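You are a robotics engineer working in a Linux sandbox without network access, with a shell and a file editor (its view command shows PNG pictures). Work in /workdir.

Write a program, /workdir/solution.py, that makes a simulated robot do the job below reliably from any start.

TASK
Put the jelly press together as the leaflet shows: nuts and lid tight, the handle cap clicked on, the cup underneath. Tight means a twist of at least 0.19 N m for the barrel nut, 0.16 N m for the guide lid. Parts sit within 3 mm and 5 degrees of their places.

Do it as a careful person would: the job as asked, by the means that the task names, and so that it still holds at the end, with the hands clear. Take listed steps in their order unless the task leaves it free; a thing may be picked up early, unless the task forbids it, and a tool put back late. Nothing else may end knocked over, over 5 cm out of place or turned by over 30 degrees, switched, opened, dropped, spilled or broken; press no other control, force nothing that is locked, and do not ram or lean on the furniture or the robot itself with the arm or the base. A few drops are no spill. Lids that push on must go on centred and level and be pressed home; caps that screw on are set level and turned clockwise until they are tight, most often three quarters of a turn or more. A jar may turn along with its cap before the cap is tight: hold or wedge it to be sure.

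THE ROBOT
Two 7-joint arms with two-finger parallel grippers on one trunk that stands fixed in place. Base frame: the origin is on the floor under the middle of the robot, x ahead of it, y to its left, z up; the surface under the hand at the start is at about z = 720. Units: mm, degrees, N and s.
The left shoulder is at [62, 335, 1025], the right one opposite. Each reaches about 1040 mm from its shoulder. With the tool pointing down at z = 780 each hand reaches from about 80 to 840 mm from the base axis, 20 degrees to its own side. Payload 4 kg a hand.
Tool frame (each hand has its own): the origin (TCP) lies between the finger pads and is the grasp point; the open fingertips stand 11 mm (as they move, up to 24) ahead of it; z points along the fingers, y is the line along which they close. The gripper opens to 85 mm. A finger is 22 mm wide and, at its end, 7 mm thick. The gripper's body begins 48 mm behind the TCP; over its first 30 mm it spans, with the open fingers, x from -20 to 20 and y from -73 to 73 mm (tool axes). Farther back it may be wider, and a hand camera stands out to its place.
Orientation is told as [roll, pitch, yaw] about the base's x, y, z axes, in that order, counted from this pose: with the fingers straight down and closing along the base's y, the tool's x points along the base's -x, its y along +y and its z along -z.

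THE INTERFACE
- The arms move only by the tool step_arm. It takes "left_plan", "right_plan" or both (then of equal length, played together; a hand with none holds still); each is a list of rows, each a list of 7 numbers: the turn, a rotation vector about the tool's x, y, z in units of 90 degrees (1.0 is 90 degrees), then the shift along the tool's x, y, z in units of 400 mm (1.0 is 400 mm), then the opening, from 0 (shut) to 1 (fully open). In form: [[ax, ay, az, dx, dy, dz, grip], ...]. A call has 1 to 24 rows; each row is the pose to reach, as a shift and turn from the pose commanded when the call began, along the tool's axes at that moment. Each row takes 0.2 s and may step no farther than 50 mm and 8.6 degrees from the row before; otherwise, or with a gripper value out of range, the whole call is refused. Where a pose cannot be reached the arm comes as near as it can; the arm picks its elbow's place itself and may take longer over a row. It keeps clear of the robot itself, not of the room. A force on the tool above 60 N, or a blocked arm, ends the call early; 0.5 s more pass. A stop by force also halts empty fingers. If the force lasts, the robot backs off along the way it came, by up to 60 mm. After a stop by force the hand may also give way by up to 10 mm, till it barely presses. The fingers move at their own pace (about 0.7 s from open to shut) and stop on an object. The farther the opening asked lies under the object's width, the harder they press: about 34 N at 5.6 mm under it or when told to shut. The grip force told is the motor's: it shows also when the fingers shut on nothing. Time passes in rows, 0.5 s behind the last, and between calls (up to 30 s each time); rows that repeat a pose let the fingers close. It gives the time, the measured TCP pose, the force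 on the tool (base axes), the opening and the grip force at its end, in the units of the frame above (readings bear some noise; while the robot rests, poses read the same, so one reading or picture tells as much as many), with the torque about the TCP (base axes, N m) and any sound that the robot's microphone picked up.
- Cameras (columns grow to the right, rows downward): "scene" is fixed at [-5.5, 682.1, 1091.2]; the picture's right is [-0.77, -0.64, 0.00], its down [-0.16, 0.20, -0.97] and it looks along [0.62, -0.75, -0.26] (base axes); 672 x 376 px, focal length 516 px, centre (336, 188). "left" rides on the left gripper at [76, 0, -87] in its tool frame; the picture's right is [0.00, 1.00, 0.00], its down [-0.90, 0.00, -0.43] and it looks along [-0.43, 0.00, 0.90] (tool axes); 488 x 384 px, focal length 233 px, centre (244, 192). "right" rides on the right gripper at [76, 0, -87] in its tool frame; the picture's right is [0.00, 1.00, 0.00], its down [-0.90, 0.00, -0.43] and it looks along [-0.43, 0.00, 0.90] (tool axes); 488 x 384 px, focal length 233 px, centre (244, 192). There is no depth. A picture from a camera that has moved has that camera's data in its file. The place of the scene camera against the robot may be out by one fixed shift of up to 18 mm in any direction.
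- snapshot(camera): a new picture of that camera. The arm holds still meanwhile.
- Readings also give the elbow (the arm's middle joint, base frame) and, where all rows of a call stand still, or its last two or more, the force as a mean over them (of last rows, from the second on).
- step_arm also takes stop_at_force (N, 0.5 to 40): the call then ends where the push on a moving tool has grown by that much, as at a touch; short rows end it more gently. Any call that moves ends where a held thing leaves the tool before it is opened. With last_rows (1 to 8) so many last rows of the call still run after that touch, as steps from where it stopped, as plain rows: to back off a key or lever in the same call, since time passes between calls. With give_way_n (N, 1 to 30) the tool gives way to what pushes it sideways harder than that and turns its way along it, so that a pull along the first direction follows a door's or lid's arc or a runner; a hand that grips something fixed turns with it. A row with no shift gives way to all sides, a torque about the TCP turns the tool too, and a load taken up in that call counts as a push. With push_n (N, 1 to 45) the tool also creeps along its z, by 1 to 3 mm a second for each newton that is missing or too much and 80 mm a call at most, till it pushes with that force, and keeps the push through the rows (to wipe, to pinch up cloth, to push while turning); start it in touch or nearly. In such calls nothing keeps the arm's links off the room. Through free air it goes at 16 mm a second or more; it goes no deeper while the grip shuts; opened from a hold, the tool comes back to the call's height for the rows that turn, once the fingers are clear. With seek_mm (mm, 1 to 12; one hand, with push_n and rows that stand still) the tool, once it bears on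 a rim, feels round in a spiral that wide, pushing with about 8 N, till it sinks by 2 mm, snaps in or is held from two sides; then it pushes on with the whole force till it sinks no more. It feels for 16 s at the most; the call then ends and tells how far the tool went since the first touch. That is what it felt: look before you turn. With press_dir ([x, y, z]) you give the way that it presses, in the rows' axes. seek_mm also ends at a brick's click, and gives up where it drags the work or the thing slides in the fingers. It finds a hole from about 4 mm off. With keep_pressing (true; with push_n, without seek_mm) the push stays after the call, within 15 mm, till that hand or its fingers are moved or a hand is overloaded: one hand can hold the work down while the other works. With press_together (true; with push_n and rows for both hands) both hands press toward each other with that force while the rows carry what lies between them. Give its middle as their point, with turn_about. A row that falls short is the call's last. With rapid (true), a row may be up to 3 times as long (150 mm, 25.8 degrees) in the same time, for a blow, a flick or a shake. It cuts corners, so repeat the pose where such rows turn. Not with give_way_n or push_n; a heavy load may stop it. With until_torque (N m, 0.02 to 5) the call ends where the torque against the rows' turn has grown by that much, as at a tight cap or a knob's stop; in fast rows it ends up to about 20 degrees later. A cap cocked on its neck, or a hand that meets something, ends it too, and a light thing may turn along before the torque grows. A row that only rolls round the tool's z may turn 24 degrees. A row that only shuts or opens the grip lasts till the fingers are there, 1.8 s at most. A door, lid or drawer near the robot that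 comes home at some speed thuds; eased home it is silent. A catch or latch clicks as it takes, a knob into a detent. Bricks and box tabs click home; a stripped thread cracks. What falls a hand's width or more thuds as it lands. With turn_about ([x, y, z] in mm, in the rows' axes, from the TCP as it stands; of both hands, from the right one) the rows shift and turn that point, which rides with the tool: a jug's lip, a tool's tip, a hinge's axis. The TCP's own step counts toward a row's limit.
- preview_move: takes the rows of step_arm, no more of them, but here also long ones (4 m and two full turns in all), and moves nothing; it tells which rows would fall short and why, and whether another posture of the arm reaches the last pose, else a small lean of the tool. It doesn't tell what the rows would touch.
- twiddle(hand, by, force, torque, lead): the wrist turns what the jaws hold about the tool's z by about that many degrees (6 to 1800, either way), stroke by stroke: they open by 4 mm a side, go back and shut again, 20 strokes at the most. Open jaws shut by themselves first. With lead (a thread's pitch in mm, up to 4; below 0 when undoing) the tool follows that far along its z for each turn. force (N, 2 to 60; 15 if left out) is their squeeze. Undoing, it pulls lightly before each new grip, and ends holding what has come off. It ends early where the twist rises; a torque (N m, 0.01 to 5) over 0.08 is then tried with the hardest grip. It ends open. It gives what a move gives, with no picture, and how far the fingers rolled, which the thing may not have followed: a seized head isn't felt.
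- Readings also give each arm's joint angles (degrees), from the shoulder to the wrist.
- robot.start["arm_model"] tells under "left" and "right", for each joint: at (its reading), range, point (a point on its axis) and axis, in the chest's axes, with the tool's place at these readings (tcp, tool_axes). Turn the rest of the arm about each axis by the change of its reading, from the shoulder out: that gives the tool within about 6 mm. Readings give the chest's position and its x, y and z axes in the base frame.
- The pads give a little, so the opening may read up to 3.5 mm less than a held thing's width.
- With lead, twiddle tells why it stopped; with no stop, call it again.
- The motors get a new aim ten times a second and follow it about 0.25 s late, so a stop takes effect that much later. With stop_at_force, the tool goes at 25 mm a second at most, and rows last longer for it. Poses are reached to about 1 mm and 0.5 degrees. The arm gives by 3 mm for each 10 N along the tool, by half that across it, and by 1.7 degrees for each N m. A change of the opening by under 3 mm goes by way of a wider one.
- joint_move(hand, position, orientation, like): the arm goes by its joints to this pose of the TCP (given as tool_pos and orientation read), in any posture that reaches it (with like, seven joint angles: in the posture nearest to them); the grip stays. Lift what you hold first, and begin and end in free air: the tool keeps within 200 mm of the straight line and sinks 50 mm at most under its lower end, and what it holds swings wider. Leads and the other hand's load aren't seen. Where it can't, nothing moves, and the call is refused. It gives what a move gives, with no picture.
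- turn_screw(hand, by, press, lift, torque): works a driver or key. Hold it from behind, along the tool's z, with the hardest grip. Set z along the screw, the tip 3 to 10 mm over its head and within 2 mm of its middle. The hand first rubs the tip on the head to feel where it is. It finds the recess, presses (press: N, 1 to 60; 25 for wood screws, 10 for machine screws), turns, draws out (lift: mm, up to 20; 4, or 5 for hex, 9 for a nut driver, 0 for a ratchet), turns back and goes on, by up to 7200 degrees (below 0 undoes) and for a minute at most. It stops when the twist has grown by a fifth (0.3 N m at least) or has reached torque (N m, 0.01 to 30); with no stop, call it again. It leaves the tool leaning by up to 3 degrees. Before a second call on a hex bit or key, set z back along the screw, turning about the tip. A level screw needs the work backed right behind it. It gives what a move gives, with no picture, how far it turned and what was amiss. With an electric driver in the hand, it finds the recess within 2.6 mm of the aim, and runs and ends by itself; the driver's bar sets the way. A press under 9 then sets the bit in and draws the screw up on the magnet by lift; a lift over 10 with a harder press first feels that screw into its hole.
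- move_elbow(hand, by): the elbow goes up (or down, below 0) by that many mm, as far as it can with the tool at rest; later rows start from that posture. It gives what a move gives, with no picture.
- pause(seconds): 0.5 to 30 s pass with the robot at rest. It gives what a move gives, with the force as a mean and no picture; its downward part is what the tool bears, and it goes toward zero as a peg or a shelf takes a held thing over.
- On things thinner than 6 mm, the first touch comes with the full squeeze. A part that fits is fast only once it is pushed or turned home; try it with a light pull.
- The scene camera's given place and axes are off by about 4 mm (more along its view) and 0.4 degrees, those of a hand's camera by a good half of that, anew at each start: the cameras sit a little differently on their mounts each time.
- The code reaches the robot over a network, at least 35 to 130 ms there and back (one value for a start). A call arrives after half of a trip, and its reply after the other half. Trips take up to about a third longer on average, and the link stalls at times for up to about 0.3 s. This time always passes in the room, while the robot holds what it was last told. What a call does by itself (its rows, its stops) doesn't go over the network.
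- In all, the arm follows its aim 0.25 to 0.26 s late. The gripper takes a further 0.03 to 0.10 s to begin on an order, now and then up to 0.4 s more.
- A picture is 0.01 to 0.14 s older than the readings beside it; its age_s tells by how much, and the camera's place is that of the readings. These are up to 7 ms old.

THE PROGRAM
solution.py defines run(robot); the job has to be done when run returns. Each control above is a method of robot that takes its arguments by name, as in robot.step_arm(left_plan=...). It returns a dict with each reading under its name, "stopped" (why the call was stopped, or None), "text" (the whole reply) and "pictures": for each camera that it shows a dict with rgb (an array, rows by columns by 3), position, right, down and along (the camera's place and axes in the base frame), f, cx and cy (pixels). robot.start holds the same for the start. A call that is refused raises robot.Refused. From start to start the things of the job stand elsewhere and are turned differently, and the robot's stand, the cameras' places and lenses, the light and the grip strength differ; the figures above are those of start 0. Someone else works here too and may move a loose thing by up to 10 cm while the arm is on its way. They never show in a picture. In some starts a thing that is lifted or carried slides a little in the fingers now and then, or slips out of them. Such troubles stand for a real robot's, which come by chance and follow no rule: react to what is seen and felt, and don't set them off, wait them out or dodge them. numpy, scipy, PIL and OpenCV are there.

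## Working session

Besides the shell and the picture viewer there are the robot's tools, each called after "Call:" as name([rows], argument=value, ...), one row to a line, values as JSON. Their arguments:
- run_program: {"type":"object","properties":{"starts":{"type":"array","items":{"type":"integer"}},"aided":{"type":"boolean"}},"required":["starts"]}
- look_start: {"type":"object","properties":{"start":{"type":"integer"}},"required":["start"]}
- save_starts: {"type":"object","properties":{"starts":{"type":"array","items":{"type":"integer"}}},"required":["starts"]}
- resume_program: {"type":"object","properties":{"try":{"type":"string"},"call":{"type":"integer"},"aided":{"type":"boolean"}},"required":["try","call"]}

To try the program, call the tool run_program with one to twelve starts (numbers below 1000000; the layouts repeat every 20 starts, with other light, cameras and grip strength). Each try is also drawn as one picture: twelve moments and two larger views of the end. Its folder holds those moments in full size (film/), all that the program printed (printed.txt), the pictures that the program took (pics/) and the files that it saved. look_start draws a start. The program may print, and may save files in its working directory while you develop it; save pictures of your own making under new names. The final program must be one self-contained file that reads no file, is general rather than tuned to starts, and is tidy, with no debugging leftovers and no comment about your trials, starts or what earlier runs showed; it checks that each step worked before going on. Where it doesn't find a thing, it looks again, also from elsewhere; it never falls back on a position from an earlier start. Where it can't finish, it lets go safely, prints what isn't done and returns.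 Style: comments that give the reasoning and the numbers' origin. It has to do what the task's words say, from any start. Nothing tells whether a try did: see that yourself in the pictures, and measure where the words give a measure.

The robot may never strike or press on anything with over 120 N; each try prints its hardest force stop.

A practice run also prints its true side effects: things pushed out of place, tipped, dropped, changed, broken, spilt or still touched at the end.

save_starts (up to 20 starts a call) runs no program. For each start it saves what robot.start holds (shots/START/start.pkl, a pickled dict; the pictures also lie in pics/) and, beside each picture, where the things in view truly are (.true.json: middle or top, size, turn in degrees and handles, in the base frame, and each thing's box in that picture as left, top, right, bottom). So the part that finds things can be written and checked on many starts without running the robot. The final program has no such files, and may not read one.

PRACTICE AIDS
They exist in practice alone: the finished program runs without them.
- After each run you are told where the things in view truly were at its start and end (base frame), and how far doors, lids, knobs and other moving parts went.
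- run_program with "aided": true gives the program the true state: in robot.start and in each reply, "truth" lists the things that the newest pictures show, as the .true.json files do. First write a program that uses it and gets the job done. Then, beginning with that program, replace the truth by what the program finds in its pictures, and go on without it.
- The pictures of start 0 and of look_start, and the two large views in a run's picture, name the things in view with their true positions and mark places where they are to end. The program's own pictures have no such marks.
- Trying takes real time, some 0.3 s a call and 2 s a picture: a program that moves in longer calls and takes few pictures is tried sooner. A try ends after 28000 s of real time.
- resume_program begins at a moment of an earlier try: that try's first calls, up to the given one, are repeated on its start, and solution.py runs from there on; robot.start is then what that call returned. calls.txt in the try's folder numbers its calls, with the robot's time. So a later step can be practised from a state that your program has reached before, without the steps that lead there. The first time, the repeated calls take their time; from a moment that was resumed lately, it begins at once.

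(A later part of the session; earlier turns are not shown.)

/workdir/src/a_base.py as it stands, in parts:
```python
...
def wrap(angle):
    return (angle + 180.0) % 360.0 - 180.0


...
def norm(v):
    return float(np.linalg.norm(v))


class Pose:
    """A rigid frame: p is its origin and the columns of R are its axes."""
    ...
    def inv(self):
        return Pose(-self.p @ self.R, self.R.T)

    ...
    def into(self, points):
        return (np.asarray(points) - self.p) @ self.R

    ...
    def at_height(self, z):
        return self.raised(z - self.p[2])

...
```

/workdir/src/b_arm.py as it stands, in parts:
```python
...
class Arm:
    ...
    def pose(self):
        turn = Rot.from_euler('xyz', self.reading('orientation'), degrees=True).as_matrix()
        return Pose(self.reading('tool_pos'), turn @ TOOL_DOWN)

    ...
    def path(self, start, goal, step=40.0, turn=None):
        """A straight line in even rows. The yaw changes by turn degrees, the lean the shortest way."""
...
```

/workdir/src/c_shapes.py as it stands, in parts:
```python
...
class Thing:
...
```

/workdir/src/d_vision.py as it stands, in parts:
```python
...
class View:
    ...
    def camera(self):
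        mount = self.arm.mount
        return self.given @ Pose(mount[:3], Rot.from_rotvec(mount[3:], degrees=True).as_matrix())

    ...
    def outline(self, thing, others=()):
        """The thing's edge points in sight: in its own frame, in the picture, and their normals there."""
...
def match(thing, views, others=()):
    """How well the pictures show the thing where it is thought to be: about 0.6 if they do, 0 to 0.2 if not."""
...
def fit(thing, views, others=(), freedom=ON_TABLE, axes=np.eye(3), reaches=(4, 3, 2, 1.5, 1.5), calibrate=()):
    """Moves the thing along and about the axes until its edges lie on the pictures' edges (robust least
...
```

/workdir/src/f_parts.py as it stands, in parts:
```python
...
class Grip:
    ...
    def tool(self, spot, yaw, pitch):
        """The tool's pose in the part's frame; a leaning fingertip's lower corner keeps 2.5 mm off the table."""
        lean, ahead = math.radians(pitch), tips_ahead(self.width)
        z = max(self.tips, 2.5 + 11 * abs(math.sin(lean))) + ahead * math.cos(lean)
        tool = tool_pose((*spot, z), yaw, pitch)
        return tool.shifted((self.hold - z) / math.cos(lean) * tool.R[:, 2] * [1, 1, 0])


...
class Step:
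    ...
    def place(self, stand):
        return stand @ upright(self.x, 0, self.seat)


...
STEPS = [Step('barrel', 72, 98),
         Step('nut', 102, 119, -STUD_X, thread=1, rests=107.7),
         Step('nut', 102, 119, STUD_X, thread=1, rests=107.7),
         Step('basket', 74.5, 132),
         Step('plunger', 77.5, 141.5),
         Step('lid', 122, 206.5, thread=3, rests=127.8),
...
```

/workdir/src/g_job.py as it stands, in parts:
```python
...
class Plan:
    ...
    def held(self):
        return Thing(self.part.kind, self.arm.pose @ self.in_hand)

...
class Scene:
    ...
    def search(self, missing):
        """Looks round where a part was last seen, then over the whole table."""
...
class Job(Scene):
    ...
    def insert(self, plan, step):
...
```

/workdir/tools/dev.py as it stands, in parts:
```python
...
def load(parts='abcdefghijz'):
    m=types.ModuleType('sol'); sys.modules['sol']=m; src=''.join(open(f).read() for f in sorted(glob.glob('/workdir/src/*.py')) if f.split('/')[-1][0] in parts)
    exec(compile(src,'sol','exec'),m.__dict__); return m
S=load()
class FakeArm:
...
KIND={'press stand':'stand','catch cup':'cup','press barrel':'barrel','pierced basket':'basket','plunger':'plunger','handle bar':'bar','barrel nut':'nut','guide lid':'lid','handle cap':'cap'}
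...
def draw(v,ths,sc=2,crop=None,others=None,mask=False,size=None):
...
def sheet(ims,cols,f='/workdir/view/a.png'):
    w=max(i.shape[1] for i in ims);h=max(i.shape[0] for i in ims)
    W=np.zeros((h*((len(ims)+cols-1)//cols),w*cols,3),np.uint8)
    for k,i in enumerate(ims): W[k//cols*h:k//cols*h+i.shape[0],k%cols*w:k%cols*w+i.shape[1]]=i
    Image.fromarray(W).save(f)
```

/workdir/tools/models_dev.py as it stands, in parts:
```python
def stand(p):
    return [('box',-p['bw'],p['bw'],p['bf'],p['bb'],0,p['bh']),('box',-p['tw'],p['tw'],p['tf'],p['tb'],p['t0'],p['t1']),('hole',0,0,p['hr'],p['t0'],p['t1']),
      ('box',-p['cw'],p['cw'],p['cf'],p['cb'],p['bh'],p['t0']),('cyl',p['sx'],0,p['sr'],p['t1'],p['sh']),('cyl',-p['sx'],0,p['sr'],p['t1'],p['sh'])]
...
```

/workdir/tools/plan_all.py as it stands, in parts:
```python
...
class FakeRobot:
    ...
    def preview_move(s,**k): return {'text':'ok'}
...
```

```bash
cd /workdir && python3 -c "
import pickle,numpy as np
np.set_printoptions(suppress=True,precision=2)
V=pickle.load(open('runs/016_start7/views.pkl','rb'))
for i in (35,36,37,38,39,40,41,42): print(i,V[i]['side'],V[i]['p'],V[i]['R'][:,2],V[i]['R'][:,1],V[i]['time'])
print([(k,p.round()) for k,p,R in V[36]['things']])
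V=pickle.load(open('runs/016_start5/views.pkl','rb'))
for i in range(len(V)): print(i,V[i]['side'],V[i]['p'],V[i]['R'][:,2],V[i]['R'][:,1],V[i]['time'])
"; awk '$2>598 && $2<622' runs/016_start7/calls.txt; grep -n -B3 -A6 'TROUBLE' runs/016_start9/log.txt | cut -c1-250 | tail -50; ls runs/016_start7 runs/016_start7/film
```

```text
35 right [488.8  17.9 935.3] [ 0.  0. -1.] [-0.15 -0.99 -0.  ] 598.3
36 left [349.3  51.2 839.2] [ 0.   -0.01 -1.  ] [-0.85  0.52 -0.01] 613.9
37 left [352.5  48.4 833.3] [ 0.   -0.02 -1.  ] [-0.83  0.56 -0.01] 618.9
38 right [322.5  -0.8 957.1] [ 0.2  -0.04 -0.98] [0.21 0.98 0.  ] 638.3
39 right [371.6  15.  915.4] [ 0.11  0.13 -0.99] [ 0.75 -0.67  0.  ] 643.3
40 right [361.5 -35.5 949.9] [ 0.05 -0.17 -0.98] [-0.95 -0.32  0.  ] 648.3
41 left [349.7  51.6 839.6] [ 0. -0. -1.] [-0.85  0.52 -0.  ] 662.4
42 left [353.5  48.5 836.2] [ 0.01 -0.01 -1.  ] [-0.83  0.55 -0.01] 667.5
[('stand', array([490.,  18., 720.])), ('bar', array([351.,  -6., 720.])), ('cap', array([ 420., -172.,  720.])), ('cup', array([ 308., -139.,  720.])), ('barrel', array([490.,  18., 792.])), ('nut', array([490.,  83., 822.])), ('nut', array([490., -47., 822.])), ('basket', array([490.,  18., 794.])), ('plunger', array([490.,  18., 798.])), ('lid', array([490.,  18., 842.]))]
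0 left [ 340.1  200.8 1084.7] [-0.  0. -1.] [-0.17  0.98  0.  ] 13.5
1 left [ 560.1  223.7 1080.2] [-0. -0. -1.] [-0.34  0.94 -0.  ] 17.6
2 right [ 340.7  -99.5 1080.2] [-0. -0. -1.] [ 0.17  0.99 -0.  ] 35.9
3 right [ 560.4 -126.1 1080.1] [-0.01 -0.   -1.  ] [ 0.34  0.94 -0.01] 39.9
4 right [513.4  70.3 971.3] [ 0.21 -0.02 -0.98] [0.09 1.   0.  ] 47.4
5 right [546.9  97.1 919.4] [ 0.02  0.17 -0.98] [ 1.   -0.09  0.  ] 51.7
6 right [573.7  64.9 950.4] [ 0.17 -0.01 -0.99] [-0.09 -1.   -0.  ] 55.7
7 right [541.6  36.8 916. ] [ 0.02  0.2  -0.98] [-1.    0.09 -0.  ] 60.0
8 left [515.2  57.9 957.2] [ 0.2   0.06 -0.98] [-0.28  0.96  0.  ] 76.8
9 left [518.2  58.5 957.8] [ 0.17  0.07 -0.98] [-0.4   0.92 -0.01] 78.8
10 left [519.3  59.8 957.9] [ 0.15  0.07 -0.99] [-0.45  0.89 -0.01] 80.7
331 598.3 s step_arm
332 598.4 s snapshot
333 599.5 s step_arm
334 602.7 s step_arm
335 605.7 s step_arm
336 605.8 s preview_move
337 606.7 s step_arm
338 610.7 s step_arm
339 613.9 s step_arm
340 614.0 s snapshot
341 614.9 s step_arm
342 615.6 s step_arm
343 616.5 s step_arm
344 617.3 s step_arm
345 618.1 s step_arm
346 618.9 s step_arm
347 619.0 s snapshot
348 620.2 s step_arm
349 621.2 s step_arm
27-  111    pic 13
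28-  111   sees barrel 0.54 [-0.3 -0.3  0. ] err[-0.1 -0.7  0. ] yaw-0.4
29-  113   grip 49.5 42.6 [ 0.4 -0.  58.1]
30:  115 TROUBLE carrying the barrel: stopped in row 4 (left hand): the held thing left the tool; the commanded pose is now the measured one [('left', array([475.1, 289.8, 843. ]), 0.2), ('right', array([ 330.9, -419.3, 1081.4]), 85.1)]
31-  125    pic 14
32-  130    pic 15
33-  135    pic 16
34-  135 found barrel 0.54 [475. 292. 720.] err[ 0.2 -0.   0. ] yaw0.1
35-  135 barrel left at [475. 292. 720.] yaw -129 to 146 pitch 0
36-  139    pic 17
--
154-  704    pic 50
155-  704   sees cup 0.72 [-0.1  0.5  0. ] err[-0.3 -0.1  0. ] yaw1.0
156-  706   grip 0.0 32.9 [101.1   0.  132.7]
157:  706 TROUBLE the fingers read 0 mm on the cup [('left', array([ 329.6,  418.9, 1079.3]), 84.9), ('right', array([ 309.7, -105.6,  866.7]), 0.0)]
158-  709    pic 51
159-  711    pic 52
160-  714    pic 53
161-  714 found cup 0.75 [355. -34. 720.] err[-0.6 -0.2  0. ] yaw0.5
162-  714 preview right hand would fall short: row 3 (row 3: joint 1 at its end (1 is at the shoulder); short by 30.0 mm and 21.0 degrees; another p
163-  714 preview right hand would fall short: row 3 (row 3: joint 1 at its end (1 is at the shoulder); short by 22.0 mm and 15.0 degrees; another p
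--
168-  731   sees cup 0.67 [ 0.6 -0.6  0. ] err[-0.1 -0.9  0. ] yaw0.7
169-  736    pic 55
170-  736   sees cup 0.0 [-2.4 -4.8  0. ] err[-95.5  25.3   0. ] yaw0.7
171:  736 TROUBLE the cup is no longer where it was [('left', array([295. ,  10.6, 772.4]), 27.0), ('right', array([ 330.7, -420. , 1081.1]), 85.4)]
172-  755    pic 56
173-  759    pic 57
174-  761    pic 58
175-  761 found cup 0.69 [448. -66. 720.] err[-0.4 -0.9  0. ] yaw-0.2
176-  761 preview right hand would fall short: row 4 (row 4: joint 1 at its end (1 is at the shoulder); short by 25.0 mm and 20.0 degrees; another p
177-  761 preview right hand would fall short: row 4 (row 4: joint 1 at its end (1 is at the shoulder); short by 12.0 mm and 9.0 degrees; another po
runs/016_start7:
calls.txt
film
film.png
log.txt
pics
printed.txt
solution.py
views.pkl

runs/016_start7/film:
00_0s.png
01_28s.png
02_67s.png
03_99s.png
04_124s.png
05_179s.png
06_222s.png
07_309s.png
08_381s.png
09_478s.png
10_662s.png
11_722s.png
```

```bash
cd /workdir && cat > solution.py <<'EOF'
import numpy as np
def run(robot):
    s=robot.start
    print(s['text'][:2500])
    r=robot.step_arm(left_plan=[[0,0,-k*7/90,0,0,0,1] for k in range(1,6)])
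    print(r['stopped']); print(r['text'][:1800])
    r=robot.preview_move(left_plan=[[0,0,-k*7/90,0,0,0,1] for k in range(1,6)])
    print(r['text'][:1800])
EOF
awk '$2>58' runs/016_start5/calls.txt
```

```text
32 60.0 s step_arm
33 60.1 s snapshot
34 61.0 s step_arm
35 64.5 s step_arm
36 67.7 s step_arm
37 68.6 s step_arm
38 72.8 s step_arm
39 76.8 s step_arm
40 76.9 s snapshot
41 77.8 s step_arm
42 78.8 s step_arm
43 79.0 s snapshot
44 79.9 s step_arm
45 80.7 s step_arm
46 80.8 s snapshot
47 81.7 s step_arm
48 82.6 s step_arm
```

Call:
resume_program(try="016_start5", call=42)

```text
start 5: the program ran to its end; ended at 81 s after 2 calls; force stops 0; side effects: none; picture: runs/017_start5/film.png
truly, at the start (base frame, mm): press stand middle [544.0, 57.0, 779.0], turned 179.0 degrees; catch cup middle [314.0, -35.0, 741.0], turned -4.0 degrees; press barrel middle [575.0, 223.0, 750.0], turned -27.0 degrees; pierced basket middle [378.0, 113.0, 753.0], turned 146.0 degrees; plunger middle [404.0, -54.0, 784.0], turned 56.0 degrees; handle bar middle [284.0, 91.0, 727.0], turned -94.0 degrees; barrel nut middle [355.0, 202.0, 728.0], turned 45.0 degrees; barrel nut middle [437.0, -120.0, 728.0], turned -57.0 degrees; guide lid middle [588.0, -83.0, 736.0], turned 35.0 degrees; handle cap middle [308.0, 229.0, 728.0], turned -38.0 degrees; red tape gun middle [422.0, 373.0, 749.0], turned 2.0 degrees; address label middle [618.0, 376.0, 795.0], turned -90.0 degrees
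truly, at the end (base frame, mm): press stand middle [544.0, 57.0, 779.0], turned 179.0 degrees; catch cup middle [314.0, -35.0, 741.0], turned -4.0 degrees; press barrel middle [575.0, 223.0, 750.0], turned -27.0 degrees; pierced basket middle [378.0, 113.0, 753.0], turned 146.0 degrees; plunger middle [404.0, -54.0, 784.0], turned 56.0 degrees; handle bar middle [284.0, 91.0, 727.0], turned -94.0 degrees; barrel nut middle [355.0, 202.0, 728.0], turned 45.0 degrees; barrel nut middle [437.0, -120.0, 728.0], turned -57.0 degrees; guide lid middle [588.0, -83.0, 736.0], turned 35.0 degrees; handle cap middle [308.0, 229.0, 728.0], turned -38.0 degrees; leaflet middle [777.0, 77.0, 853.0], turned -93.0 degrees; address label middle [618.0, 376.0, 795.0], turned -90.0 degrees; red tape gun middle [422.0, 373.0, 749.0], turned 2.0 degrees; label feeder middle [651.0, 376.0, 757.0], turned -90.0 degrees
truly, parts that move: brown carton right wall turns from 90 (shut) to 0 (open) degrees: 2 at the start, 2 to 2 on the way, 2 at the end; brown carton back wall turns from 90 (shut) to 0 (open) degrees: 178 at the start, 178 to 178 on the way, 178 at the end; brown carton right bottom flap turns from 90 (shut) to 0 (open) degrees: -0 at the start, -0 to -0 on the way, -0 at the end; brown carton back bottom flap turns from 90 (shut) to 0 (open) degrees: 0 at the start, 0 to 0 on the way, 0 at the end
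time: 78.8
left_tool_pos: [518.3, 58.7, 957.6]
left_orientation: [-0.3, -10.5, 23.6]
left_wrist_force: [-0.1, 0.5, 0.3]
left_wrist_torque: [-0.01, -0.01, 0.03]
left_gripper_width: 85.0
left_grasp_force: 0.2
left_joint angles: [175.3, -56.3, 94.8, 85.0, 66.4, 90.7, 78.0]
left_elbow: [406.0, 345.8, 1262.3]
left hand out of reach, approached as far as the arm can: row 2 (row 2: joint 1 at its end (1 is at the shoulder); short by 5.0 mm and 7.0 degrees)
right_tool_pos: [329.9, -419.9, 1079.2]
right_orientation: [0.1, -0.1, 89.8]
right_wrist_force: [-0.2, 0.4, 0.1]
right_wrist_torque: [-0.02, 0.01, -0.01]
right_gripper_width: 85.1
right_grasp_force: 0.1
right_joint angles: [50.3, -10.4, 59.1, 105.0, 8.9, 80.5, -83.3]
right_elbow: [21.3, -386.6, 1438.9]
left joints allow a turn about the tool's z of: [100.0, -250.0]
chest position: [-0.1, -0.2, 1024.9]
chest axes: [[1.0, 0.0, 0.0], [0.0, 1.0, 0.0], [0.0, 0.0, 1.0]]
None
time: 80.5
left_tool_pos: [518.9, 58.3, 957.8]
left_orientation: [-6.3, -8.3, 59.2]
left_wrist_force: [-0.4, -0.8, -0.1]
left_wrist_torque: [0.03, 0.03, -0.03]
left_gripper_width: 85.0
left_grasp_force: 0.1
left_joint angles: [175.3, -55.7, 95.9, 84.8, 65.5, 89.9, 43.4]
left_elbow: [402.3, 347.1, 1267.9]
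right_tool_pos: [329.9, -419.9, 1079.2]
right_orientation: [0.1, -0.1, 89.8]
right_wrist_force: [-0.3, 0.3, 0.2]
right_wrist_torque: [0.01, -0.01, -0.02]
right_gripper_width: 85.1
right_grasp_force: 0.1
right_joint angles: [50.3, -10.4, 59.1, 105.0, 8.9, 80.6, -83.3]
right_elbow: [19.9, -385.7, 1439.1]
left joints allow a turn about the tool's z of: [130.0, -220.0]
chest position: [-0.1, -0.2, 1024.9]
chest axes: [[1.0, 0.0, 0.0], [0.0, 1.0, 0.0], [0.0, 0.0, 1.0]]
every row is in reach
```

```bash
cd /workdir && python3 -c "
import pickle,numpy as np
np.set_printoptions(suppress=True,precision=3)
s=pickle.load(open('shots/0/start.pkl','rb'))
for side in ('left','right'):
  for k,v in s['arm_model'][side].items(): print(side,k,np.array(v).tolist())
for i in range(20):
  s=pickle.load(open(f'shots/{i}/start.pkl','rb')); print(i,s['left_joint angles'],s['left_tool_pos'],s['right_joint angles'],s['right_tool_pos'])
"; grep -h preview runs/016_start*/log.txt | sed -E 's/^ *[0-9]+ //; s/row [0-9]+//g; s/[0-9.]+ (mm|degrees)//g' | cut -c1-100 | sort | uniq -c | sort -rn | head -20
```

```text
left at [23.05, 20.76, 39.51, 91.74, -13.68, 72.42, -161.21]
left range [[-175.0, 175.0], [-126.0, 126.0], [-175.0, 175.0], [2.0, 145.0], [-175.0, 175.0], [-117.0, 117.0], [-175.0, 175.0]]
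left point [[60.0, 330.0, -128.4], [62.1, 334.9, 0.0], [133.2, 311.6, 196.7], [203.4, 276.4, 392.0], [393.1, 334.4, 327.7], [488.7, 366.8, 295.7], [488.9, 366.6, 128.2]]
left axis [[0.0, 0.0, -1.0], [0.3915, 0.9202, 0.0], [0.3262, -0.1388, 0.9351], [-0.2454, 0.9428, 0.2255], [0.9026, 0.3071, -0.3018], [-0.3221, 0.9467, 0.0], [0.0003, 0.0001, -1.0]]
left slides [False, False, False, False, False, False, False]
left tcp [488.9, 366.6, -13.8]
left tool_axes [[-1.0, 0.0001, -0.0003], [0.0001, 1.0, 0.0001], [0.0003, 0.0001, -1.0]]
right at [7.89, 19.14, -29.34, 77.65, 9.27, 85.57, 143.41]
right range [[-175.0, 175.0], [-126.0, 126.0], [-175.0, 175.0], [2.0, 145.0], [-175.0, 175.0], [-117.0, 117.0], [-175.0, 175.0]]
right point [[60.0, -330.0, -128.4], [60.7, -335.3, 0.0], [129.9, -332.2, 198.8], [194.5, -317.6, 398.5], [357.7, -188.7, 383.5], [442.5, -125.6, 375.3], [442.4, -125.4, 207.9]]
right axis [[0.0, 0.0, 1.0], [-0.1373, 0.9905, 0.0], [-0.3247, -0.045, -0.9447], [-0.5782, 0.8, 0.1606], [-0.8007, -0.5941, 0.0771], [-0.5959, 0.8031, 0.0001], [-0.0001, -0.0002, 1.0]]
right slides [False, False, False, False, False, False, False]
right tcp [442.4, -125.4, 65.8]
right tool_axes [[-1.0, 0.0002, -0.0001], [0.0002, 1.0, 0.0002], [0.0001, 0.0002, -1.0]]
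0 [23.0, 20.8, 39.5, 91.7, -13.7, 72.4, -161.2] [488.8, 366.6, 1011.0] [7.9, 19.1, -29.3, 77.6, 9.3, 85.6, 143.4] [442.5, -125.2, 1090.5]
1 [-25.8, 33.7, -64.5, 86.8, 30.7, 78.8, 139.1] [492.4, 230.6, 1011.2] [-12.6, 31.6, -50.2, 80.7, 24.2, 78.9, 142.0] [509.2, -190.0, 1018.0]
2 [-11.7, 28.8, -47.2, 77.1, 20.9, 82.9, 145.5] [506.8, 195.9, 1049.8] [5.1, 19.4, -32.7, 79.6, 10.4, 83.9, 142.7] [441.3, -129.1, 1081.5]
3 [-8.3, 27.8, -38.0, 84.4, 17.4, 73.8, 148.5] [504.6, 201.4, 1003.3] [-16.9, 15.9, -49.9, 88.7, 12.2, 81.0, 146.2] [418.5, -190.8, 1074.2]
4 [-4.6, 15.1, -36.5, 85.0, 9.0, 82.9, 147.9] [425.9, 173.6, 1084.5] [-12.2, 16.0, -46.0, 85.4, 11.5, 83.5, 146.0] [422.7, -180.4, 1086.4]
5 [129.0, -30.3, 78.7, 93.5, 29.8, 92.6, 129.4] [394.0, 238.1, 1099.5] [13.0, 21.6, -26.6, 76.3, 9.5, 84.3, 141.1] [448.9, -99.6, 1077.7]
6 [4.1, 9.8, -19.2, 87.0, 3.2, 83.8, 156.5] [413.8, 200.3, 1096.5] [-33.8, 30.6, -73.0, 80.6, 29.1, 89.5, 143.2] [476.9, -261.2, 1081.5]
7 [-12.8, 29.2, -44.3, 86.0, 20.9, 73.3, 146.1] [501.8, 208.4, 996.5] [-6.6, 18.5, -44.8, 80.5, 12.9, 86.1, 142.5] [432.8, -155.3, 1096.5]
8 [1.1, 12.2, -25.2, 89.3, 5.2, 79.7, 153.2] [419.3, 188.8, 1071.7] [2.8, 33.8, -35.0, 76.8, 19.3, 75.2, 141.9] [527.1, -132.4, 988.8]
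9 [-46.6, 38.8, -90.4, 90.8, 38.8, 89.6, 135.8] [451.3, 303.3, 1049.3] [16.9, 23.4, -22.9, 79.7, 9.0, 78.8, 140.2] [451.7, -84.9, 1042.2]
10 [4.7, 18.2, -30.4, 83.2, 9.2, 81.0, 144.6] [438.0, 140.2, 1068.3] [-45.4, 37.5, -87.0, 91.3, 37.5, 87.1, 136.9] [454.3, -298.3, 1041.4]
11 [138.8, -45.5, 82.1, 87.8, 45.4, 97.1, 127.2] [474.1, 265.7, 1058.2] [9.4, 35.5, -31.0, 70.7, 17.8, 78.4, 140.9] [534.6, -96.9, 998.8]
12 [-44.0, 27.6, -62.6, 90.6, 25.1, 77.2, 158.5] [473.5, 350.8, 1023.2] [35.6, 16.3, -8.5, 86.3, 2.4, 77.6, 135.7] [373.4, -46.8, 1052.0]
13 [-38.2, 30.0, -61.1, 91.3, 27.0, 74.8, 153.2] [484.9, 321.7, 1002.7] [15.6, 21.6, -23.1, 76.8, 8.4, 83.3, 141.7] [449.7, -96.0, 1071.6]
14 [1.6, 31.3, -32.1, 79.3, 16.7, 74.1, 145.4] [521.3, 153.4, 992.5] [-29.5, 29.8, -67.3, 80.6, 27.4, 87.2, 143.8] [483.7, -248.0, 1070.9]
15 [-4.5, 16.5, -38.3, 85.1, 10.2, 82.0, 145.9] [428.9, 165.8, 1077.0] [-27.3, 31.2, -65.5, 82.9, 28.3, 83.8, 142.0] [488.5, -238.5, 1047.7]
16 [-16.0, 31.0, -50.8, 85.2, 24.4, 75.4, 143.0] [502.2, 207.4, 1001.5] [-4.0, 20.3, -42.2, 86.7, 13.8, 78.3, 140.8] [435.8, -146.7, 1049.2]
17 [-10.5, 15.1, -21.3, 90.9, 5.6, 75.1, 168.4] [460.6, 288.1, 1042.0] [0.8, 33.3, -37.1, 76.9, 19.9, 76.3, 142.1] [525.0, -140.0, 997.2]
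18 [18.8, 22.4, -20.1, 76.1, 7.6, 82.9, 141.5] [451.7, 85.2, 1067.0] [-25.2, 32.6, -63.0, 86.1, 29.3, 79.1, 140.4] [492.4, -230.7, 1016.9]
19 [-32.3, 24.4, -77.3, 87.8, 23.8, 86.9, 134.8] [413.4, 201.3, 1086.5] [-7.9, 17.5, -42.5, 88.1, 11.9, 79.1, 144.4] [427.8, -168.7, 1059.8]
     19 preview left hand would fall short:  (: joint 1 at its end (1 is at the shoulder); short by  and ; a
      8 preview right hand would fall short:  (: joint 1 at its end (1 is at the shoulder); short by  and ; 
```

```bash
cd /workdir && python3 - <<'EOF'
import json,glob,pickle
seen={}
for s in range(20):
    T={}
    for c in ['scene','left','right']:
        for t in json.load(open(f'shots/{s}/pics/000_{c}.true.json'))['things']: T[t['name']]=t
    print(s,[(t['name'],t['centre'][:2],t['foot_top_z'][1]) for t in T.values() if t.get('foot_top_z',[0,0])[1]>860], 'stand',T['press stand']['centre'][:2],T['press stand']['yaw'])
EOF
grep -v '  pic\|preview' runs/016_start11/log.txt | tail -12 | cut -c1-250; grep -h ' hold ' runs/016_start*/log.txt | wc -l
```

```text
0 [] stand [500.0, 68.0] -90.0
1 [('leaflet', [775.0, -170.0], 985.0)] stand [578.0, 13.0] -135.0
2 [('leaflet', [747.0, 74.0], 985.0)] stand [498.0, 74.0] -89.0
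3 [] stand [568.0, 15.0] 94.0
4 [('leaflet', [733.0, 27.0], 985.0)] stand [450.0, 18.0] -90.0
5 [] stand [544.0, 57.0] 179.0
6 [] stand [539.0, 11.0] -97.0
7 [('leaflet', [738.0, 31.0], 985.0)] stand [500.0, 18.0] -90.0
8 [('leaflet', [719.0, 81.0], 985.0)] stand [450.0, 68.0] -90.0
9 [('leaflet', [769.0, 128.0], 985.0)] stand [504.0, 135.0] -79.0
10 [] stand [561.0, -25.0] -93.0
11 [] stand [584.0, 99.0] -90.0
12 [] stand [638.0, 119.0] -83.0
13 [] stand [628.0, 129.0] -88.0
14 [('leaflet', [781.0, -16.0], 985.0)] stand [468.0, -52.0] -77.0
15 [('leaflet', [756.0, 37.0], 985.0)] stand [454.0, 3.0] -85.0
16 [('leaflet', [748.0, 37.0], 985.0)] stand [518.0, 22.0] -173.0
17 [('leaflet', [783.0, 82.0], 985.0)] stand [500.0, 68.0] -90.0
18 [('leaflet', [719.0, -28.0], 985.0)] stand [450.0, -32.0] -90.0
19 [('leaflet', [796.0, -184.0], 985.0)] stand [576.0, 17.0] -138.0
  740   hold 0.42 0.42 shift [-1.5 -0.   3.3] turn [ 0.  -3.5  0. ] true err[-0.  -0.1  0.1] tilt1 stand 0.69 err[-0.4 -0.3  0.5] yaw0.1
  747   lowered cap short -0.2 xy [-0.2 -0.4] [-0.4  0.   1. ] stopped in row 7 (left hand): the force on the tool changed by as much
  748 press 14 {} None {'stopped': None, 'time': 748.2, 'heard': 'snap'}
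  753   placed cap 0.41 0.54 [-0.1 -0.3  1.8] -0.0 true err[ 0.8 -0.   0.5]
  759 cup right at [421. -18. 720.] yaw 123 to 0 pitch -14
  765   sees cup 0.58 [0.5 0.8 0. ] err[-0.2  0.3  0. ] yaw-0.5
  773   sees cup 0.61 [-1.   0.2  0. ] err[-1.   0.6  0. ] yaw0.0
  774   grip 13.9 35.5 [-61.    0.   68.6]
  783   hold 0.47 0.45 shift [-0.9  0.  -0.8] turn [0.  1.4 0. ] true err[1.4 0.1 0.4] yaw-0.4 stand 0.0 err[-0.2 -0.1  0.5] yaw-0.1
  799   lowered cup short -0.1 xy [-1.6  0.5] [ 0.2 -0.2  0. ] stopped in row 7 (right hand): the force on the tool changed by as muc
  805   placed cup 0.57 0.53 [-0.  -0.2 -0.4] -1.1 true err[ 4.1 -1.   0. ] yaw-0.1
  805 END 9 
90
```

```bash
cd /workdir && cat > tools/runviews.py <<'EOF'
import sys; sys.path.insert(0,'/workdir/tools')
from dev import *
OWN={'stand': (0, 10, 59.5), 'cup': (0, -26.7, 21), 'barrel': (0, 0, 30), 'nut': (0, 0, 8), 'basket': (0, 0, 33.5), 'plunger': (0, 0, 64.5), 'lid': (0, 0, 16), 'bar': (0, 0, 7), 'cap': (0, 0, 8)}
class Run:
    def __init__(s,d):
        s.d=d if d.startswith('/') else '/workdir/runs/'+d; s.V=pickle.load(open(s.d+'/views.pkl','rb')); s.fs=[f for f in sorted(glob.glob(s.d+'/pics/*.png')) if '/000_' not in f]
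        s.log=open(s.d+'/log.txt').read().splitlines()
    def view(s,i):
        r=s.V[i]; a=FakeArm(r['side']); a.mount=r['mount'].copy() if r['mount'].any() else [q for q in s.V if q['side']==r['side']][-1]['mount'].copy(); a.camera_at=r['camera_at']
        return view(s.fs[i],a,r['width'],S.Pose(r['p'],r['R']))
    def things(s,i): return [S.Thing(k,S.Pose(p,R)) for k,p,R in s.V[i]['things']]
    def err(s,i,th):
        T=[t for t in s.V[i]['truth'] if KIND.get(t['name'])==th.kind]
        if not T: return np.full(3,np.nan),None
        c=th.pose.out(OWN[th.kind]); t=min(T,key=lambda t:S.norm(c-t['centre'])); return c-t['centre'],t
    def marks(s,word):
        out=[];i=None
        for l in s.log:
            m=re.search(r' pic (\d+)',l)
            if m: i=int(m.group(1))
            elif word in l: out.append((i,l))
        return out
EOF
cat > /tmp/h.py <<'EOF'
import sys; sys.path.insert(0,'/workdir/tools')
from runviews import *
rows=[]
for d in sorted(glob.glob('/workdir/runs/016_start*')):
    R=Run(d)
    for i,l in R.marks(' hold '):
        kind=[x for j,x in R.marks('sees') if j==i-1][0].split()[2]
        g=R.view(i-1); T=R.things(i-1); part=min([t for t in T if t.kind==kind],key=lambda t:S.norm(t.pose.p-g.tool.p))
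        S.fit(part,[g],[t for t in T if t is not part],reaches=(5,3,2,1.5))
        ih=g.tool.inv()@part.pose; ih.p[1]=0
        v=R.view(i); held=S.Thing(kind,v.tool@ih); across=v.tool.R[:,1]
        axes=np.array([np.cross(across,held.pose.R[:,2]),across,held.pose.R[:,2]]).T
        turn=3 if kind=='barrel' else 0
        if turn: S.fit(held,[v],freedom=(0,0,0,0,0,turn),axes=axes,reaches=(8,6,4,3,2,1.5))
        out=[]
        for fr in (None,(0,0,6,0,0,turn),(0,0,6,0,4,turn),(4,0,6,0,0,turn)):
            t=S.Thing(kind,held.pose)
            if fr: S.fit(t,[v],freedom=fr,axes=axes,reaches=(8,6,4,3,2,1.5))
            e,tr=R.err(i,t); out.append((S.match(t,[v]),e@axes,(t.pose.p-held.pose.p)@axes))
        rows.append((d[-7:],kind,out,tr and tr['tilt']))
pickle.dump(rows,open('/tmp/h.pkl','wb'))
for kind in S.GRIPS:
    r=[x for x in rows if x[1]==kind]; print(kind,len(r))
    for k in range(4):
        E=np.array([x[2][k][1] for x in r if abs(x[2][0][1][2])<1.5]); G=np.array([x[2][k][0]-x[2][0][0] for x in r if abs(x[2][0][1][2])<1.5])
        print('   H',k,'mean',np.nanmean(E,0).round(1),'max',np.nanmax(abs(E),0).round(1),'gain',G.mean().round(2),G.max().round(2))
    for x in r:
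        if not abs(x[2][0][1][2])<1.5: print('   SLID',x[0],x[3],[(round(m,2),e.round(1)) for m,e,_ in x[2]])
EOF
python3 /tmp/h.py
```

```text
barrel 11
   H 0 mean [-0.1 -0.2  0.4] max [0.8 0.7 0.9] gain 0.0 0.0
   H 1 mean [-0.1 -0.2  0.6] max [0.8 0.7 1.4] gain 0.01 0.05
   H 2 mean [-0.1 -0.2  0.4] max [0.8 0.7 1.7] gain 0.01 0.04
   H 3 mean [-0.4 -0.2  0.8] max [1.3 0.7 1.8] gain 0.02 0.05
   SLID start13 0 [(0.35, array([-0.6, -0.3,  5.8])), (0.54, array([-0.6, -0.3,  1.1])), (0.57, array([-0.6, -0.3,  1.2])), (0.55, array([-0.8, -0.3,  1.4]))]
   SLID start18 0 [(0.42, array([-0.3, -0.9,  1.9])), (0.44, array([-0.3, -0.9,  1.3])), (0.46, array([-0.3, -0.9,  1.1])), (0.45, array([-0.3, -0.9,  1.1]))]
nut 22
   H 0 mean [-0.1  0.2 -0.1] max [1.3 1.1 1. ] gain 0.0 0.0
   H 1 mean [-0.1  0.2  0.2] max [1.3 1.1 2.2] gain 0.03 0.24
   H 2 mean [-0.1  0.2  0.4] max [1.3 1.1 2.2] gain 0.03 0.23
   H 3 mean [-1.8  0.2  2.5] max [2.8 1.1 4. ] gain 0.04 0.22
basket 11
   H 0 mean [-0.6  0.2  0. ] max [1.5 0.5 0.7] gain 0.0 0.0
   H 1 mean [-0.6  0.2  0.2] max [1.5 0.5 1.5] gain 0.01 0.1
   H 2 mean [-0.6  0.2  0.1] max [1.5 0.5 1.6] gain 0.01 0.1
   H 3 mean [-0.9  0.2  0.6] max [1.4 0.5 1.5] gain 0.01 0.11
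   SLID start16 0 [(0.24, array([-0.5, -0.2,  5.8])), (0.66, array([-0.5, -0.2,  0.7])), (0.67, array([-0.5, -0.2,  0.6])), (0.67, array([-0.4, -0.2,  0.5]))]
plunger 11
   H 0 mean [ 0.  -0.   0.1] max [1.1 1.  0.9] gain 0.0 0.0
   H 1 mean [ 0. -0.  0.] max [1.1 1.  1.1] gain -0.0 0.01
   H 2 mean [ 0.  -0.   0.4] max [1.1 1.  1. ] gain 0.01 0.03
   H 3 mean [-0.4 -0.   0.9] max [1.7 1.  2.8] gain 0.01 0.02
lid 10
   H 0 mean [ 0.3 -0.3  0.2] max [1.2 1.1 1.4] gain 0.0 0.0
   H 1 mean [ 0.3 -0.3  0.5] max [1.2 1.1 1.2] gain 0.0 0.04
   H 2 mean [ 0.3 -0.3  0.4] max [1.2 1.1 1. ] gain 0.01 0.04
   H 3 mean [-0.3 -0.3  1.1] max [0.8 1.1 1.9] gain 0.0 0.04
bar 8
   H 0 mean [ 0.7 -0.1 -0.1] max [1.5 0.3 1. ] gain 0.0 0.0
   H 1 mean [ 0.7 -0.1 -0.5] max [1.5 0.3 2.8] gain 0.01 0.04
   H 2 mean [ 0.7 -0.1 -0.4] max [1.5 0.3 2.1] gain 0.01 0.05
   H 3 mean [ 0.2 -0.1  0.2] max [1.4 0.3 0.8] gain 0.01 0.05
   SLID _start0 0 [(0.46, array([-0.4,  0.1,  1.7])), (0.65, array([-0.4,  0.1,  0.1])), (0.65, array([-0.4,  0.1,  0.1])), (0.63, array([ 0. ,  0.1, -0.4]))]
   SLID start16 3 [(0.54, array([-0.4, -0.1,  2.8])), (0.53, array([-0.4, -0.1,  1.4])), (0.64, array([-0.4, -0.1, -0. ])), (0.51, array([ 0.1, -0.1,  1.9]))]
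cap 8
   H 0 mean [-0.2 -0.   0.2] max [1.1 0.4 0.8] gain 0.0 0.0
   H 1 mean [-0.2 -0.   0.5] max [1.1 0.4 1.3] gain 0.05 0.16
   H 2 mean [-0.2 -0.   0.2] max [1.1 0.4 1.9] gain 0.04 0.17
   H 3 mean [-1.7 -0.   3.1] max [2.4 0.4 4.5] gain 0.07 0.2
cup 9
   H 0 mean [ 0.9 -0.1  0.3] max [3.1 0.6 1.4] gain 0.0 0.0
   H 1 mean [ 0.9 -0.1  0.1] max [3.1 0.6 1.1] gain 0.04 0.12
   H 2 mean [ 0.9 -0.1  0.3] max [3.1 0.6 1.5] gain 0.03 0.12
   H 3 mean [-0.3 -0.1  0.9] max [1.8 0.6 1.9] gain 0.04 0.18
   SLID start16 2 [(0.41, array([ 0.9, -0.6,  1.9])), (0.54, array([ 0.9, -0.6,  0.4])), (0.54, array([ 0.9, -0.6,  0.5])), (0.54, array([ 0.7, -0.6,  0.6]))]
```

```bash
cd /workdir && cat > /tmp/p.py <<'EOF'
import sys; sys.path.insert(0,'/workdir/tools')
from runviews import *
res={}
ims=[]
for d in sorted(glob.glob('/workdir/runs/016_start*')):
    R=Run(d)
    for n,(i,l) in enumerate(R.marks(' placed ')):
        kind=l.split()[2]; v=R.view(i); T=R.things(i); placed=T[-1]; stand=T[0]
        seen=S.Thing(kind,placed.pose); oth=T[:-1]
        fr={'cup':(6,6,0,0,0,10),'bar':(0.3,0.3,0,0,0,20)}.get(kind,(.3,.3,3,0,0,3))
        S.fit(seen,[v],oth,freedom=fr,reaches=(8,6,4,3,2,1.5) if kind in('cup','bar') else (3,2,1.5))
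        st=S.Thing('stand',stand.pose); S.fit(st,[v],T[1:],reaches=(6,4,3,2,1.5))
        e,t=R.err(i,seen); es,ts=R.err(i,st)
        res.setdefault(kind,[]).append((S.match(placed,[v],oth),S.match(seen,[v],oth),S.match(st,[v],T[1:]),S.norm(es[:2]),abs(S.wrap(st.pose.yaw-ts['yaw'])),len(v.outline(seen,oth)[0])))
        if kind in('cup','bar'): print(d[-7:],kind,np.round(res[kind][-1],2),'err',e.round(1),round(S.wrap(2*(seen.pose.yaw-t['yaw']))/2,1),'stand',es.round(1),'rel',st.pose.into(seen.pose.p).round(1))
        if kind=='cup': ims.append(draw(v,[st,seen],1,others=T))
for k,r in res.items(): r=np.array(r); print(k,len(r),'min',r.min(0).round(2),'max',r.max(0).round(2))
sheet(ims[:6],3)
EOF
python3 /tmp/p.py; grep -h -B1 ' twiddle' runs/016_start*/log.txt | grep stroke | awk '{print $6}' | sort -n | tr '\n' ' '
```

```text
_start0 bar [ 0.69  0.73  0.82  0.26  0.1  87.  ] err [-0.5 -0.2  0. ] -0.7 stand [-0.2 -0.2  0.5] rel [ -0.   -0.3 183. ]
_start0 cup [  0.5    0.55   0.6    0.44   0.21 137.  ] err [ 1.5 -0.9  0. ] -0.1 stand [0.4 0.2 0.5] rel [ 1.1  1.8 14. ]
_start1 bar [ 0.63  0.68  0.71  0.43  0.08 89.  ] err [-0.4  0.3  0. ] -0.2 stand [ 0.4 -0.2  0.5] rel [  0.2   0.6 183. ]
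_start1 cup [  0.58   0.6    0.55   0.66   0.43 150.  ] err [ 2.1 -3.   0. ] 0.3 stand [0.6 0.2 0.5] rel [ 1.   0.4 14. ]
start11 bar [ 0.7   0.73  0.77  0.55  0.01 87.  ] err [0.5 0.8 0. ] -0.4 stand [-0.5  0.2  0.5] rel [  0.5   0.  183. ]
start11 cup [  0.57   0.53   0.53   0.69   0.61 165.  ] err [ 3.2 -0.7  0. ] -1.2 stand [-0.3  0.6  0.5] rel [ 0.8 -0.8 14. ]
start16 bar [ 0.57  0.66  0.73  0.49  0.48 81.  ] err [-0.2 -0.4  0. ] -0.1 stand [ 0.4 -0.2  0.5] rel [  0.4   0.  183. ]
start16 cup [  0.47   0.37   0.47   1.85   0.75 143.  ] err [ 0.1 -2.3  0. ] -1.3 stand [ 1.3 -1.3  0.5] rel [ 1.1 -0.7 14. ]
start18 bar [ 0.58  0.72  0.69  1.07  0.48 87.  ] err [-0.3 -0.4  0. ] 0.0 stand [-0.4  1.   0.5] rel [  0.5   0.1 183. ]
start18 cup [  0.57   0.61   0.49   1.41   0.16 155.  ] err [-0.1  0.2  0. ] 0.5 stand [-0.8  1.2  0.5] rel [ 0.7  1.4 14. ]
start19 bar [ 0.52  0.62  0.71  0.9   0.14 79.  ] err [0.9 0.2 0. ] 0.5 stand [ 0.4 -0.8  0.5] rel [  0.2   0.5 183. ]
start19 cup [  0.54   0.58   0.5    1.77   0.98 152.  ] err [ 1.6 -2.   0. ] 1.0 stand [ 1.7 -0.3  0.5] rel [ 0.5  1.7 14. ]
_start3 bar [ 0.65  0.68  0.58  0.91  0.41 87.  ] err [-0.2  0.6  0. ] 0.4 stand [-0.8  0.5  0.5] rel [ -0.7  -0.6 183. ]
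_start3 cup [  0.29   0.45   0.45   1.88   0.57 152.  ] err [-0.5 -0.7  0. ] -0.3 stand [-0.7 -1.8  0.5] rel [-0.1 -2.6 14. ]
_start9 bar [ 0.7   0.69  0.82  1.03  0.14 87.  ] err [ 0.2 -0.4  0. ] -0.3 stand [ 0.1 -1.   0.5] rel [ -0.5   0.  183. ]
_start9 cup [  0.5    0.56   0.49   0.2    0.56 156.  ] err [ 1.  -0.9  0. ] -1.5 stand [-0.2 -0.1  0.5] rel [ 2.7  0.8 14. ]
barrel 11 min [  0.51   0.52   0.59   0.39   0.01 241.  ] max [  0.63   0.7    0.79   0.84   0.54 312.  ]
nut 22 min [ 0.38  0.38  0.55  0.11  0.01 56.  ] max [ 0.58  0.57  0.76  1.12  0.5  61.  ]
basket 11 min [  0.58   0.63   0.59   0.09   0.   123.  ] max [  0.78   0.78   0.79   0.7    0.55 128.  ]
plunger 10 min [  0.35   0.42   0.58   0.19   0.05 115.  ] max [  0.63   0.68   0.72   1.16   0.48 135.  ]
lid 9 min [  0.57   0.57   0.52   0.07   0.   144.  ] max [  0.69   0.72   0.78   0.82   0.56 149.  ]
bar 8 min [ 0.52  0.62  0.58  0.26  0.01 79.  ] max [ 0.7   0.73  0.82  1.07  0.48 89.  ]
cap 8 min [ 0.36  0.36  0.55  0.1   0.05 36.  ] max [ 0.63  0.63  0.79  0.66  0.55 37.  ]
cup 8 min [  0.29   0.37   0.45   0.2    0.16 137.  ] max [  0.58   0.61   0.6    1.88   0.98 165.  ]
no 0.17 1.93 1.94 1.95 1.95 1.95 1.95 1.95 1.95 1.95 1.96 5.94 5.96 5.99 5.99 5.99 6.0 6.0 6.0 6.0 6.0 6.0 6.0 6.01 6.01 6.01 6.01 6.01 6.01 6.02 6.02 6.03 6.05 
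```

View /workdir/view/a.png

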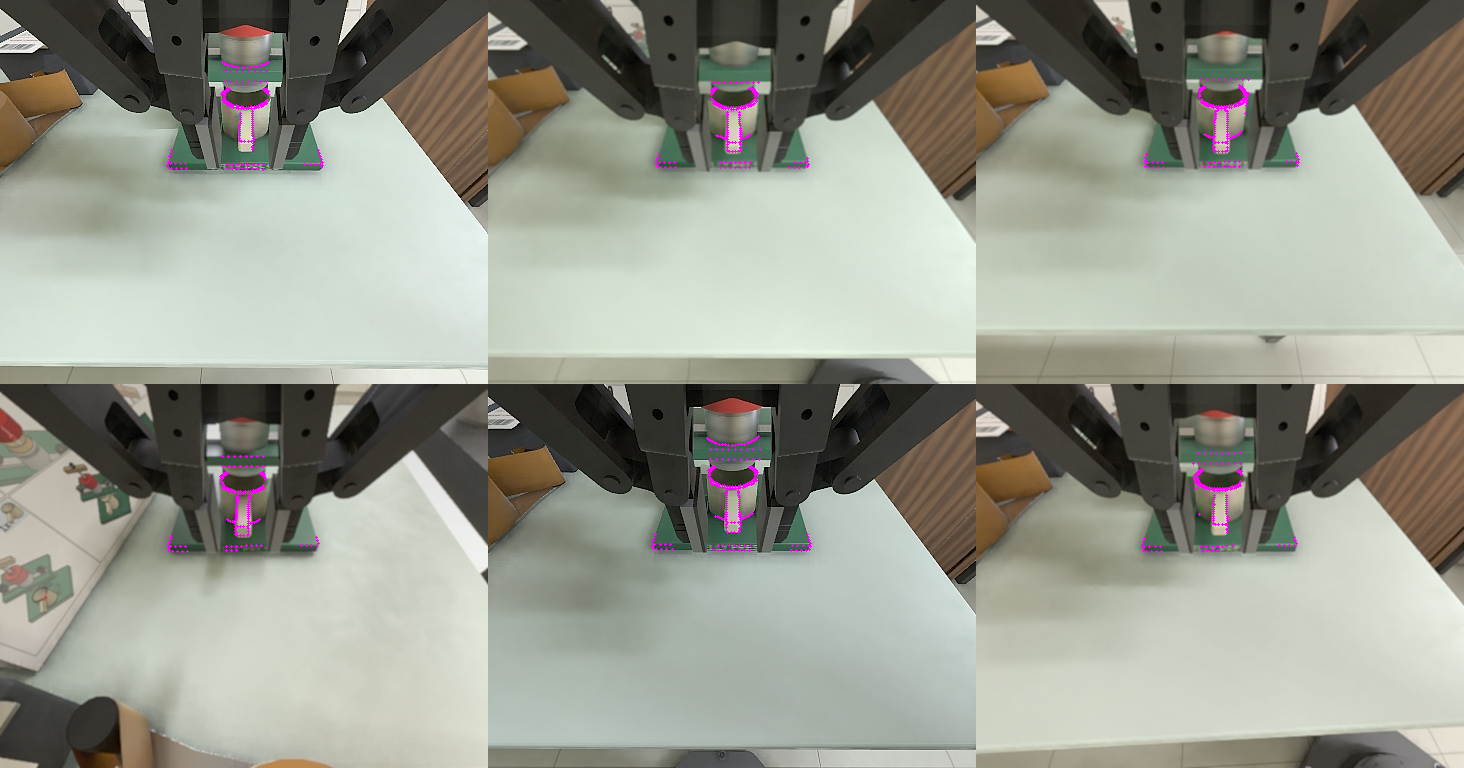

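```bash
cd /workdir && cat > /tmp/q.py <<'EOF'
import sys; sys.path.insert(0,'/workdir/tools')
from runviews import *
rows=[]; null={}
for d in sorted(glob.glob('/workdir/runs/016_start*')):
    R=Run(d)
    for i,l in R.marks(' grip '):
        v=R.view(i); T=R.things(i)
        for t in T[1:]:
            if t.pose.p[2]>721: continue
            n=len(v.outline(t,T)[0])
            if n<15: continue
            s=S.Thing(t.kind,t.pose); o=[x for x in T if x is not t]; m0=S.match(s,[v],o); S.fit(s,[v],o,reaches=(3,2)); 
            rows.append((S.match(s,[v],o),m0,n,len(t.shape.outline(t.pose.into(v.camera().p))[0]),S.norm(t.pose.p-v.camera().p),t.kind,d[-7:],i,R.err(i,t)[0].round()))
    for n,(i,l) in enumerate(R.marks(' placed ')):
        if n<8:
            st=S.STEPS[n+1]; v=R.view(i); T=R.things(i); p=st.place(T[0].pose); s=S.Thing(st.kind,p.at_height(720+(st.rests or st.seat)))
            if len(v.outline(s,T)[0])>20:
                S.fit(s,[v],T,freedom=(.3,.3,3,0,0,10),reaches=(3,2,1.5)); null.setdefault(st.kind,[]).append(round(S.match(s,[v],T),2))
rows.sort(key=lambda r:r[0]); print(len(rows))
for r in rows[:25]: print(np.round(r[:5],2),r[5:])
print(null)
EOF
python3 /tmp/q.py
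```

```text
178
[  0.27   0.24  19.   226.   205.44] ('cup', '_start3', 41, array([-1., -1.,  0.]))
[  0.32   0.23  15.   235.   220.99] ('cup', '_start1', 41, array([-1., -0.,  0.]))
[  0.33   0.33  20.   238.   178.47] ('cup', 'start16', 46, array([-0., -1.,  0.]))
[  0.37   0.36  36.    36.   141.63] ('cap', 'start18', 41, array([-1.,  0.,  0.]))
[  0.38   0.29  36.    36.   140.09] ('cap', '_start0', 41, array([1., 0., 0.]))
[  0.42   0.42  34.    38.   227.42] ('cap', 'start12', 25, array([-0.,  0.,  0.]))
[  0.42   0.39  63.    63.   141.95] ('nut', 'start18', 21, array([-0.,  0.,  0.]))
[  0.42   0.41  39.   170.   219.19] ('plunger', 'start13', 21, array([ 0., -0.,  0.]))
[  0.43   0.45  37.    37.   140.45] ('cap', '_start3', 41, array([0., 0., 0.]))
[  0.43   0.34  31.   234.   164.98] ('cup', '_start3', 17, array([-1., -1.,  0.]))
[  0.43   0.43  62.    62.   136.5 ] ('nut', 'start12', 17, array([-1., -1.,  0.]))
[  0.44   0.43  19.   162.   230.29] ('basket', '_start1', 21, array([-0.,  0.,  0.]))
[  0.44   0.42  62.    62.   136.98] ('nut', '_start9', 22, array([-1., -0.,  0.]))
[  0.44   0.36  63.    63.   136.07] ('nut', '_start0', 21, array([ 0., -0.,  0.]))
[  0.44   0.34  35.    35.   159.01] ('cap', 'start11', 25, array([-0.,  1.,  0.]))
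[  0.44   0.41 309.   319.   158.2 ] ('barrel', 'start18', 13, array([-0.,  0.,  0.]))
[  0.45   0.45  23.   249.   241.8 ] ('cup', '_start7', 47, array([-1.,  0.,  0.]))
[  0.45   0.46  23.   161.   204.57] ('basket', '_start3', 21, array([-1.,  1.,  0.]))
[  0.46   0.44  63.    63.   135.27] ('nut', 'start13', 17, array([1., 0., 0.]))
[  0.46   0.42 314.   318.   167.  ] ('barrel', 'start16', 13, array([0., 0., 0.]))
[  0.47   0.36  31.   117.   142.03] ('bar', '_start9', 22, array([-0., -0.,  0.]))
[  0.47   0.43  37.    37.   132.16] ('cap', 'start11', 41, array([0., 0., 0.]))
[  0.47   0.35  21.    37.   162.85] ('cap', 'start19', 17, array([-0.,  0.,  0.]))
[  0.47   0.41  24.   235.   261.56] ('cup', 'start18', 29, array([-0., -0.,  0.]))
[  0.47   0.45  62.    62.   138.01] ('nut', '_start1', 21, array([-1., -0.,  0.]))
{'nut': [-0.14, 0.16, 0.05, 0.15, -0.02, -0.14, -0.06, -0.12, 0.16, -0.12, 0.29, 0.2, -0.13, -0.01], 'basket': [0.31, 0.15, 0.1, 0.33, 0.22, 0.15, 0.55, 0.22, 0.51], 'plunger': [-0.11, -0.07, -0.05, -0.06, -0.04, -0.11, -0.04, -0.03, -0.09, -0.07, -0.14], 'lid': [0.07, 0.09, 0.17, 0.16, 0.19, 0.1, 0.1, 0.17, 0.09, 0.11], 'bar': [-0.01, -0.01, -0.05, 0.01, -0.03, 0.03, 0.09, 0.02, -0.02], 'cap': [0.1, 0.15, 0.14, 0.32, 0.11, 0.23, 0.14, 0.18], 'cup': [-0.12, -0.1, -0.19, -0.12, -0.12, -0.18, -0.2]}
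```

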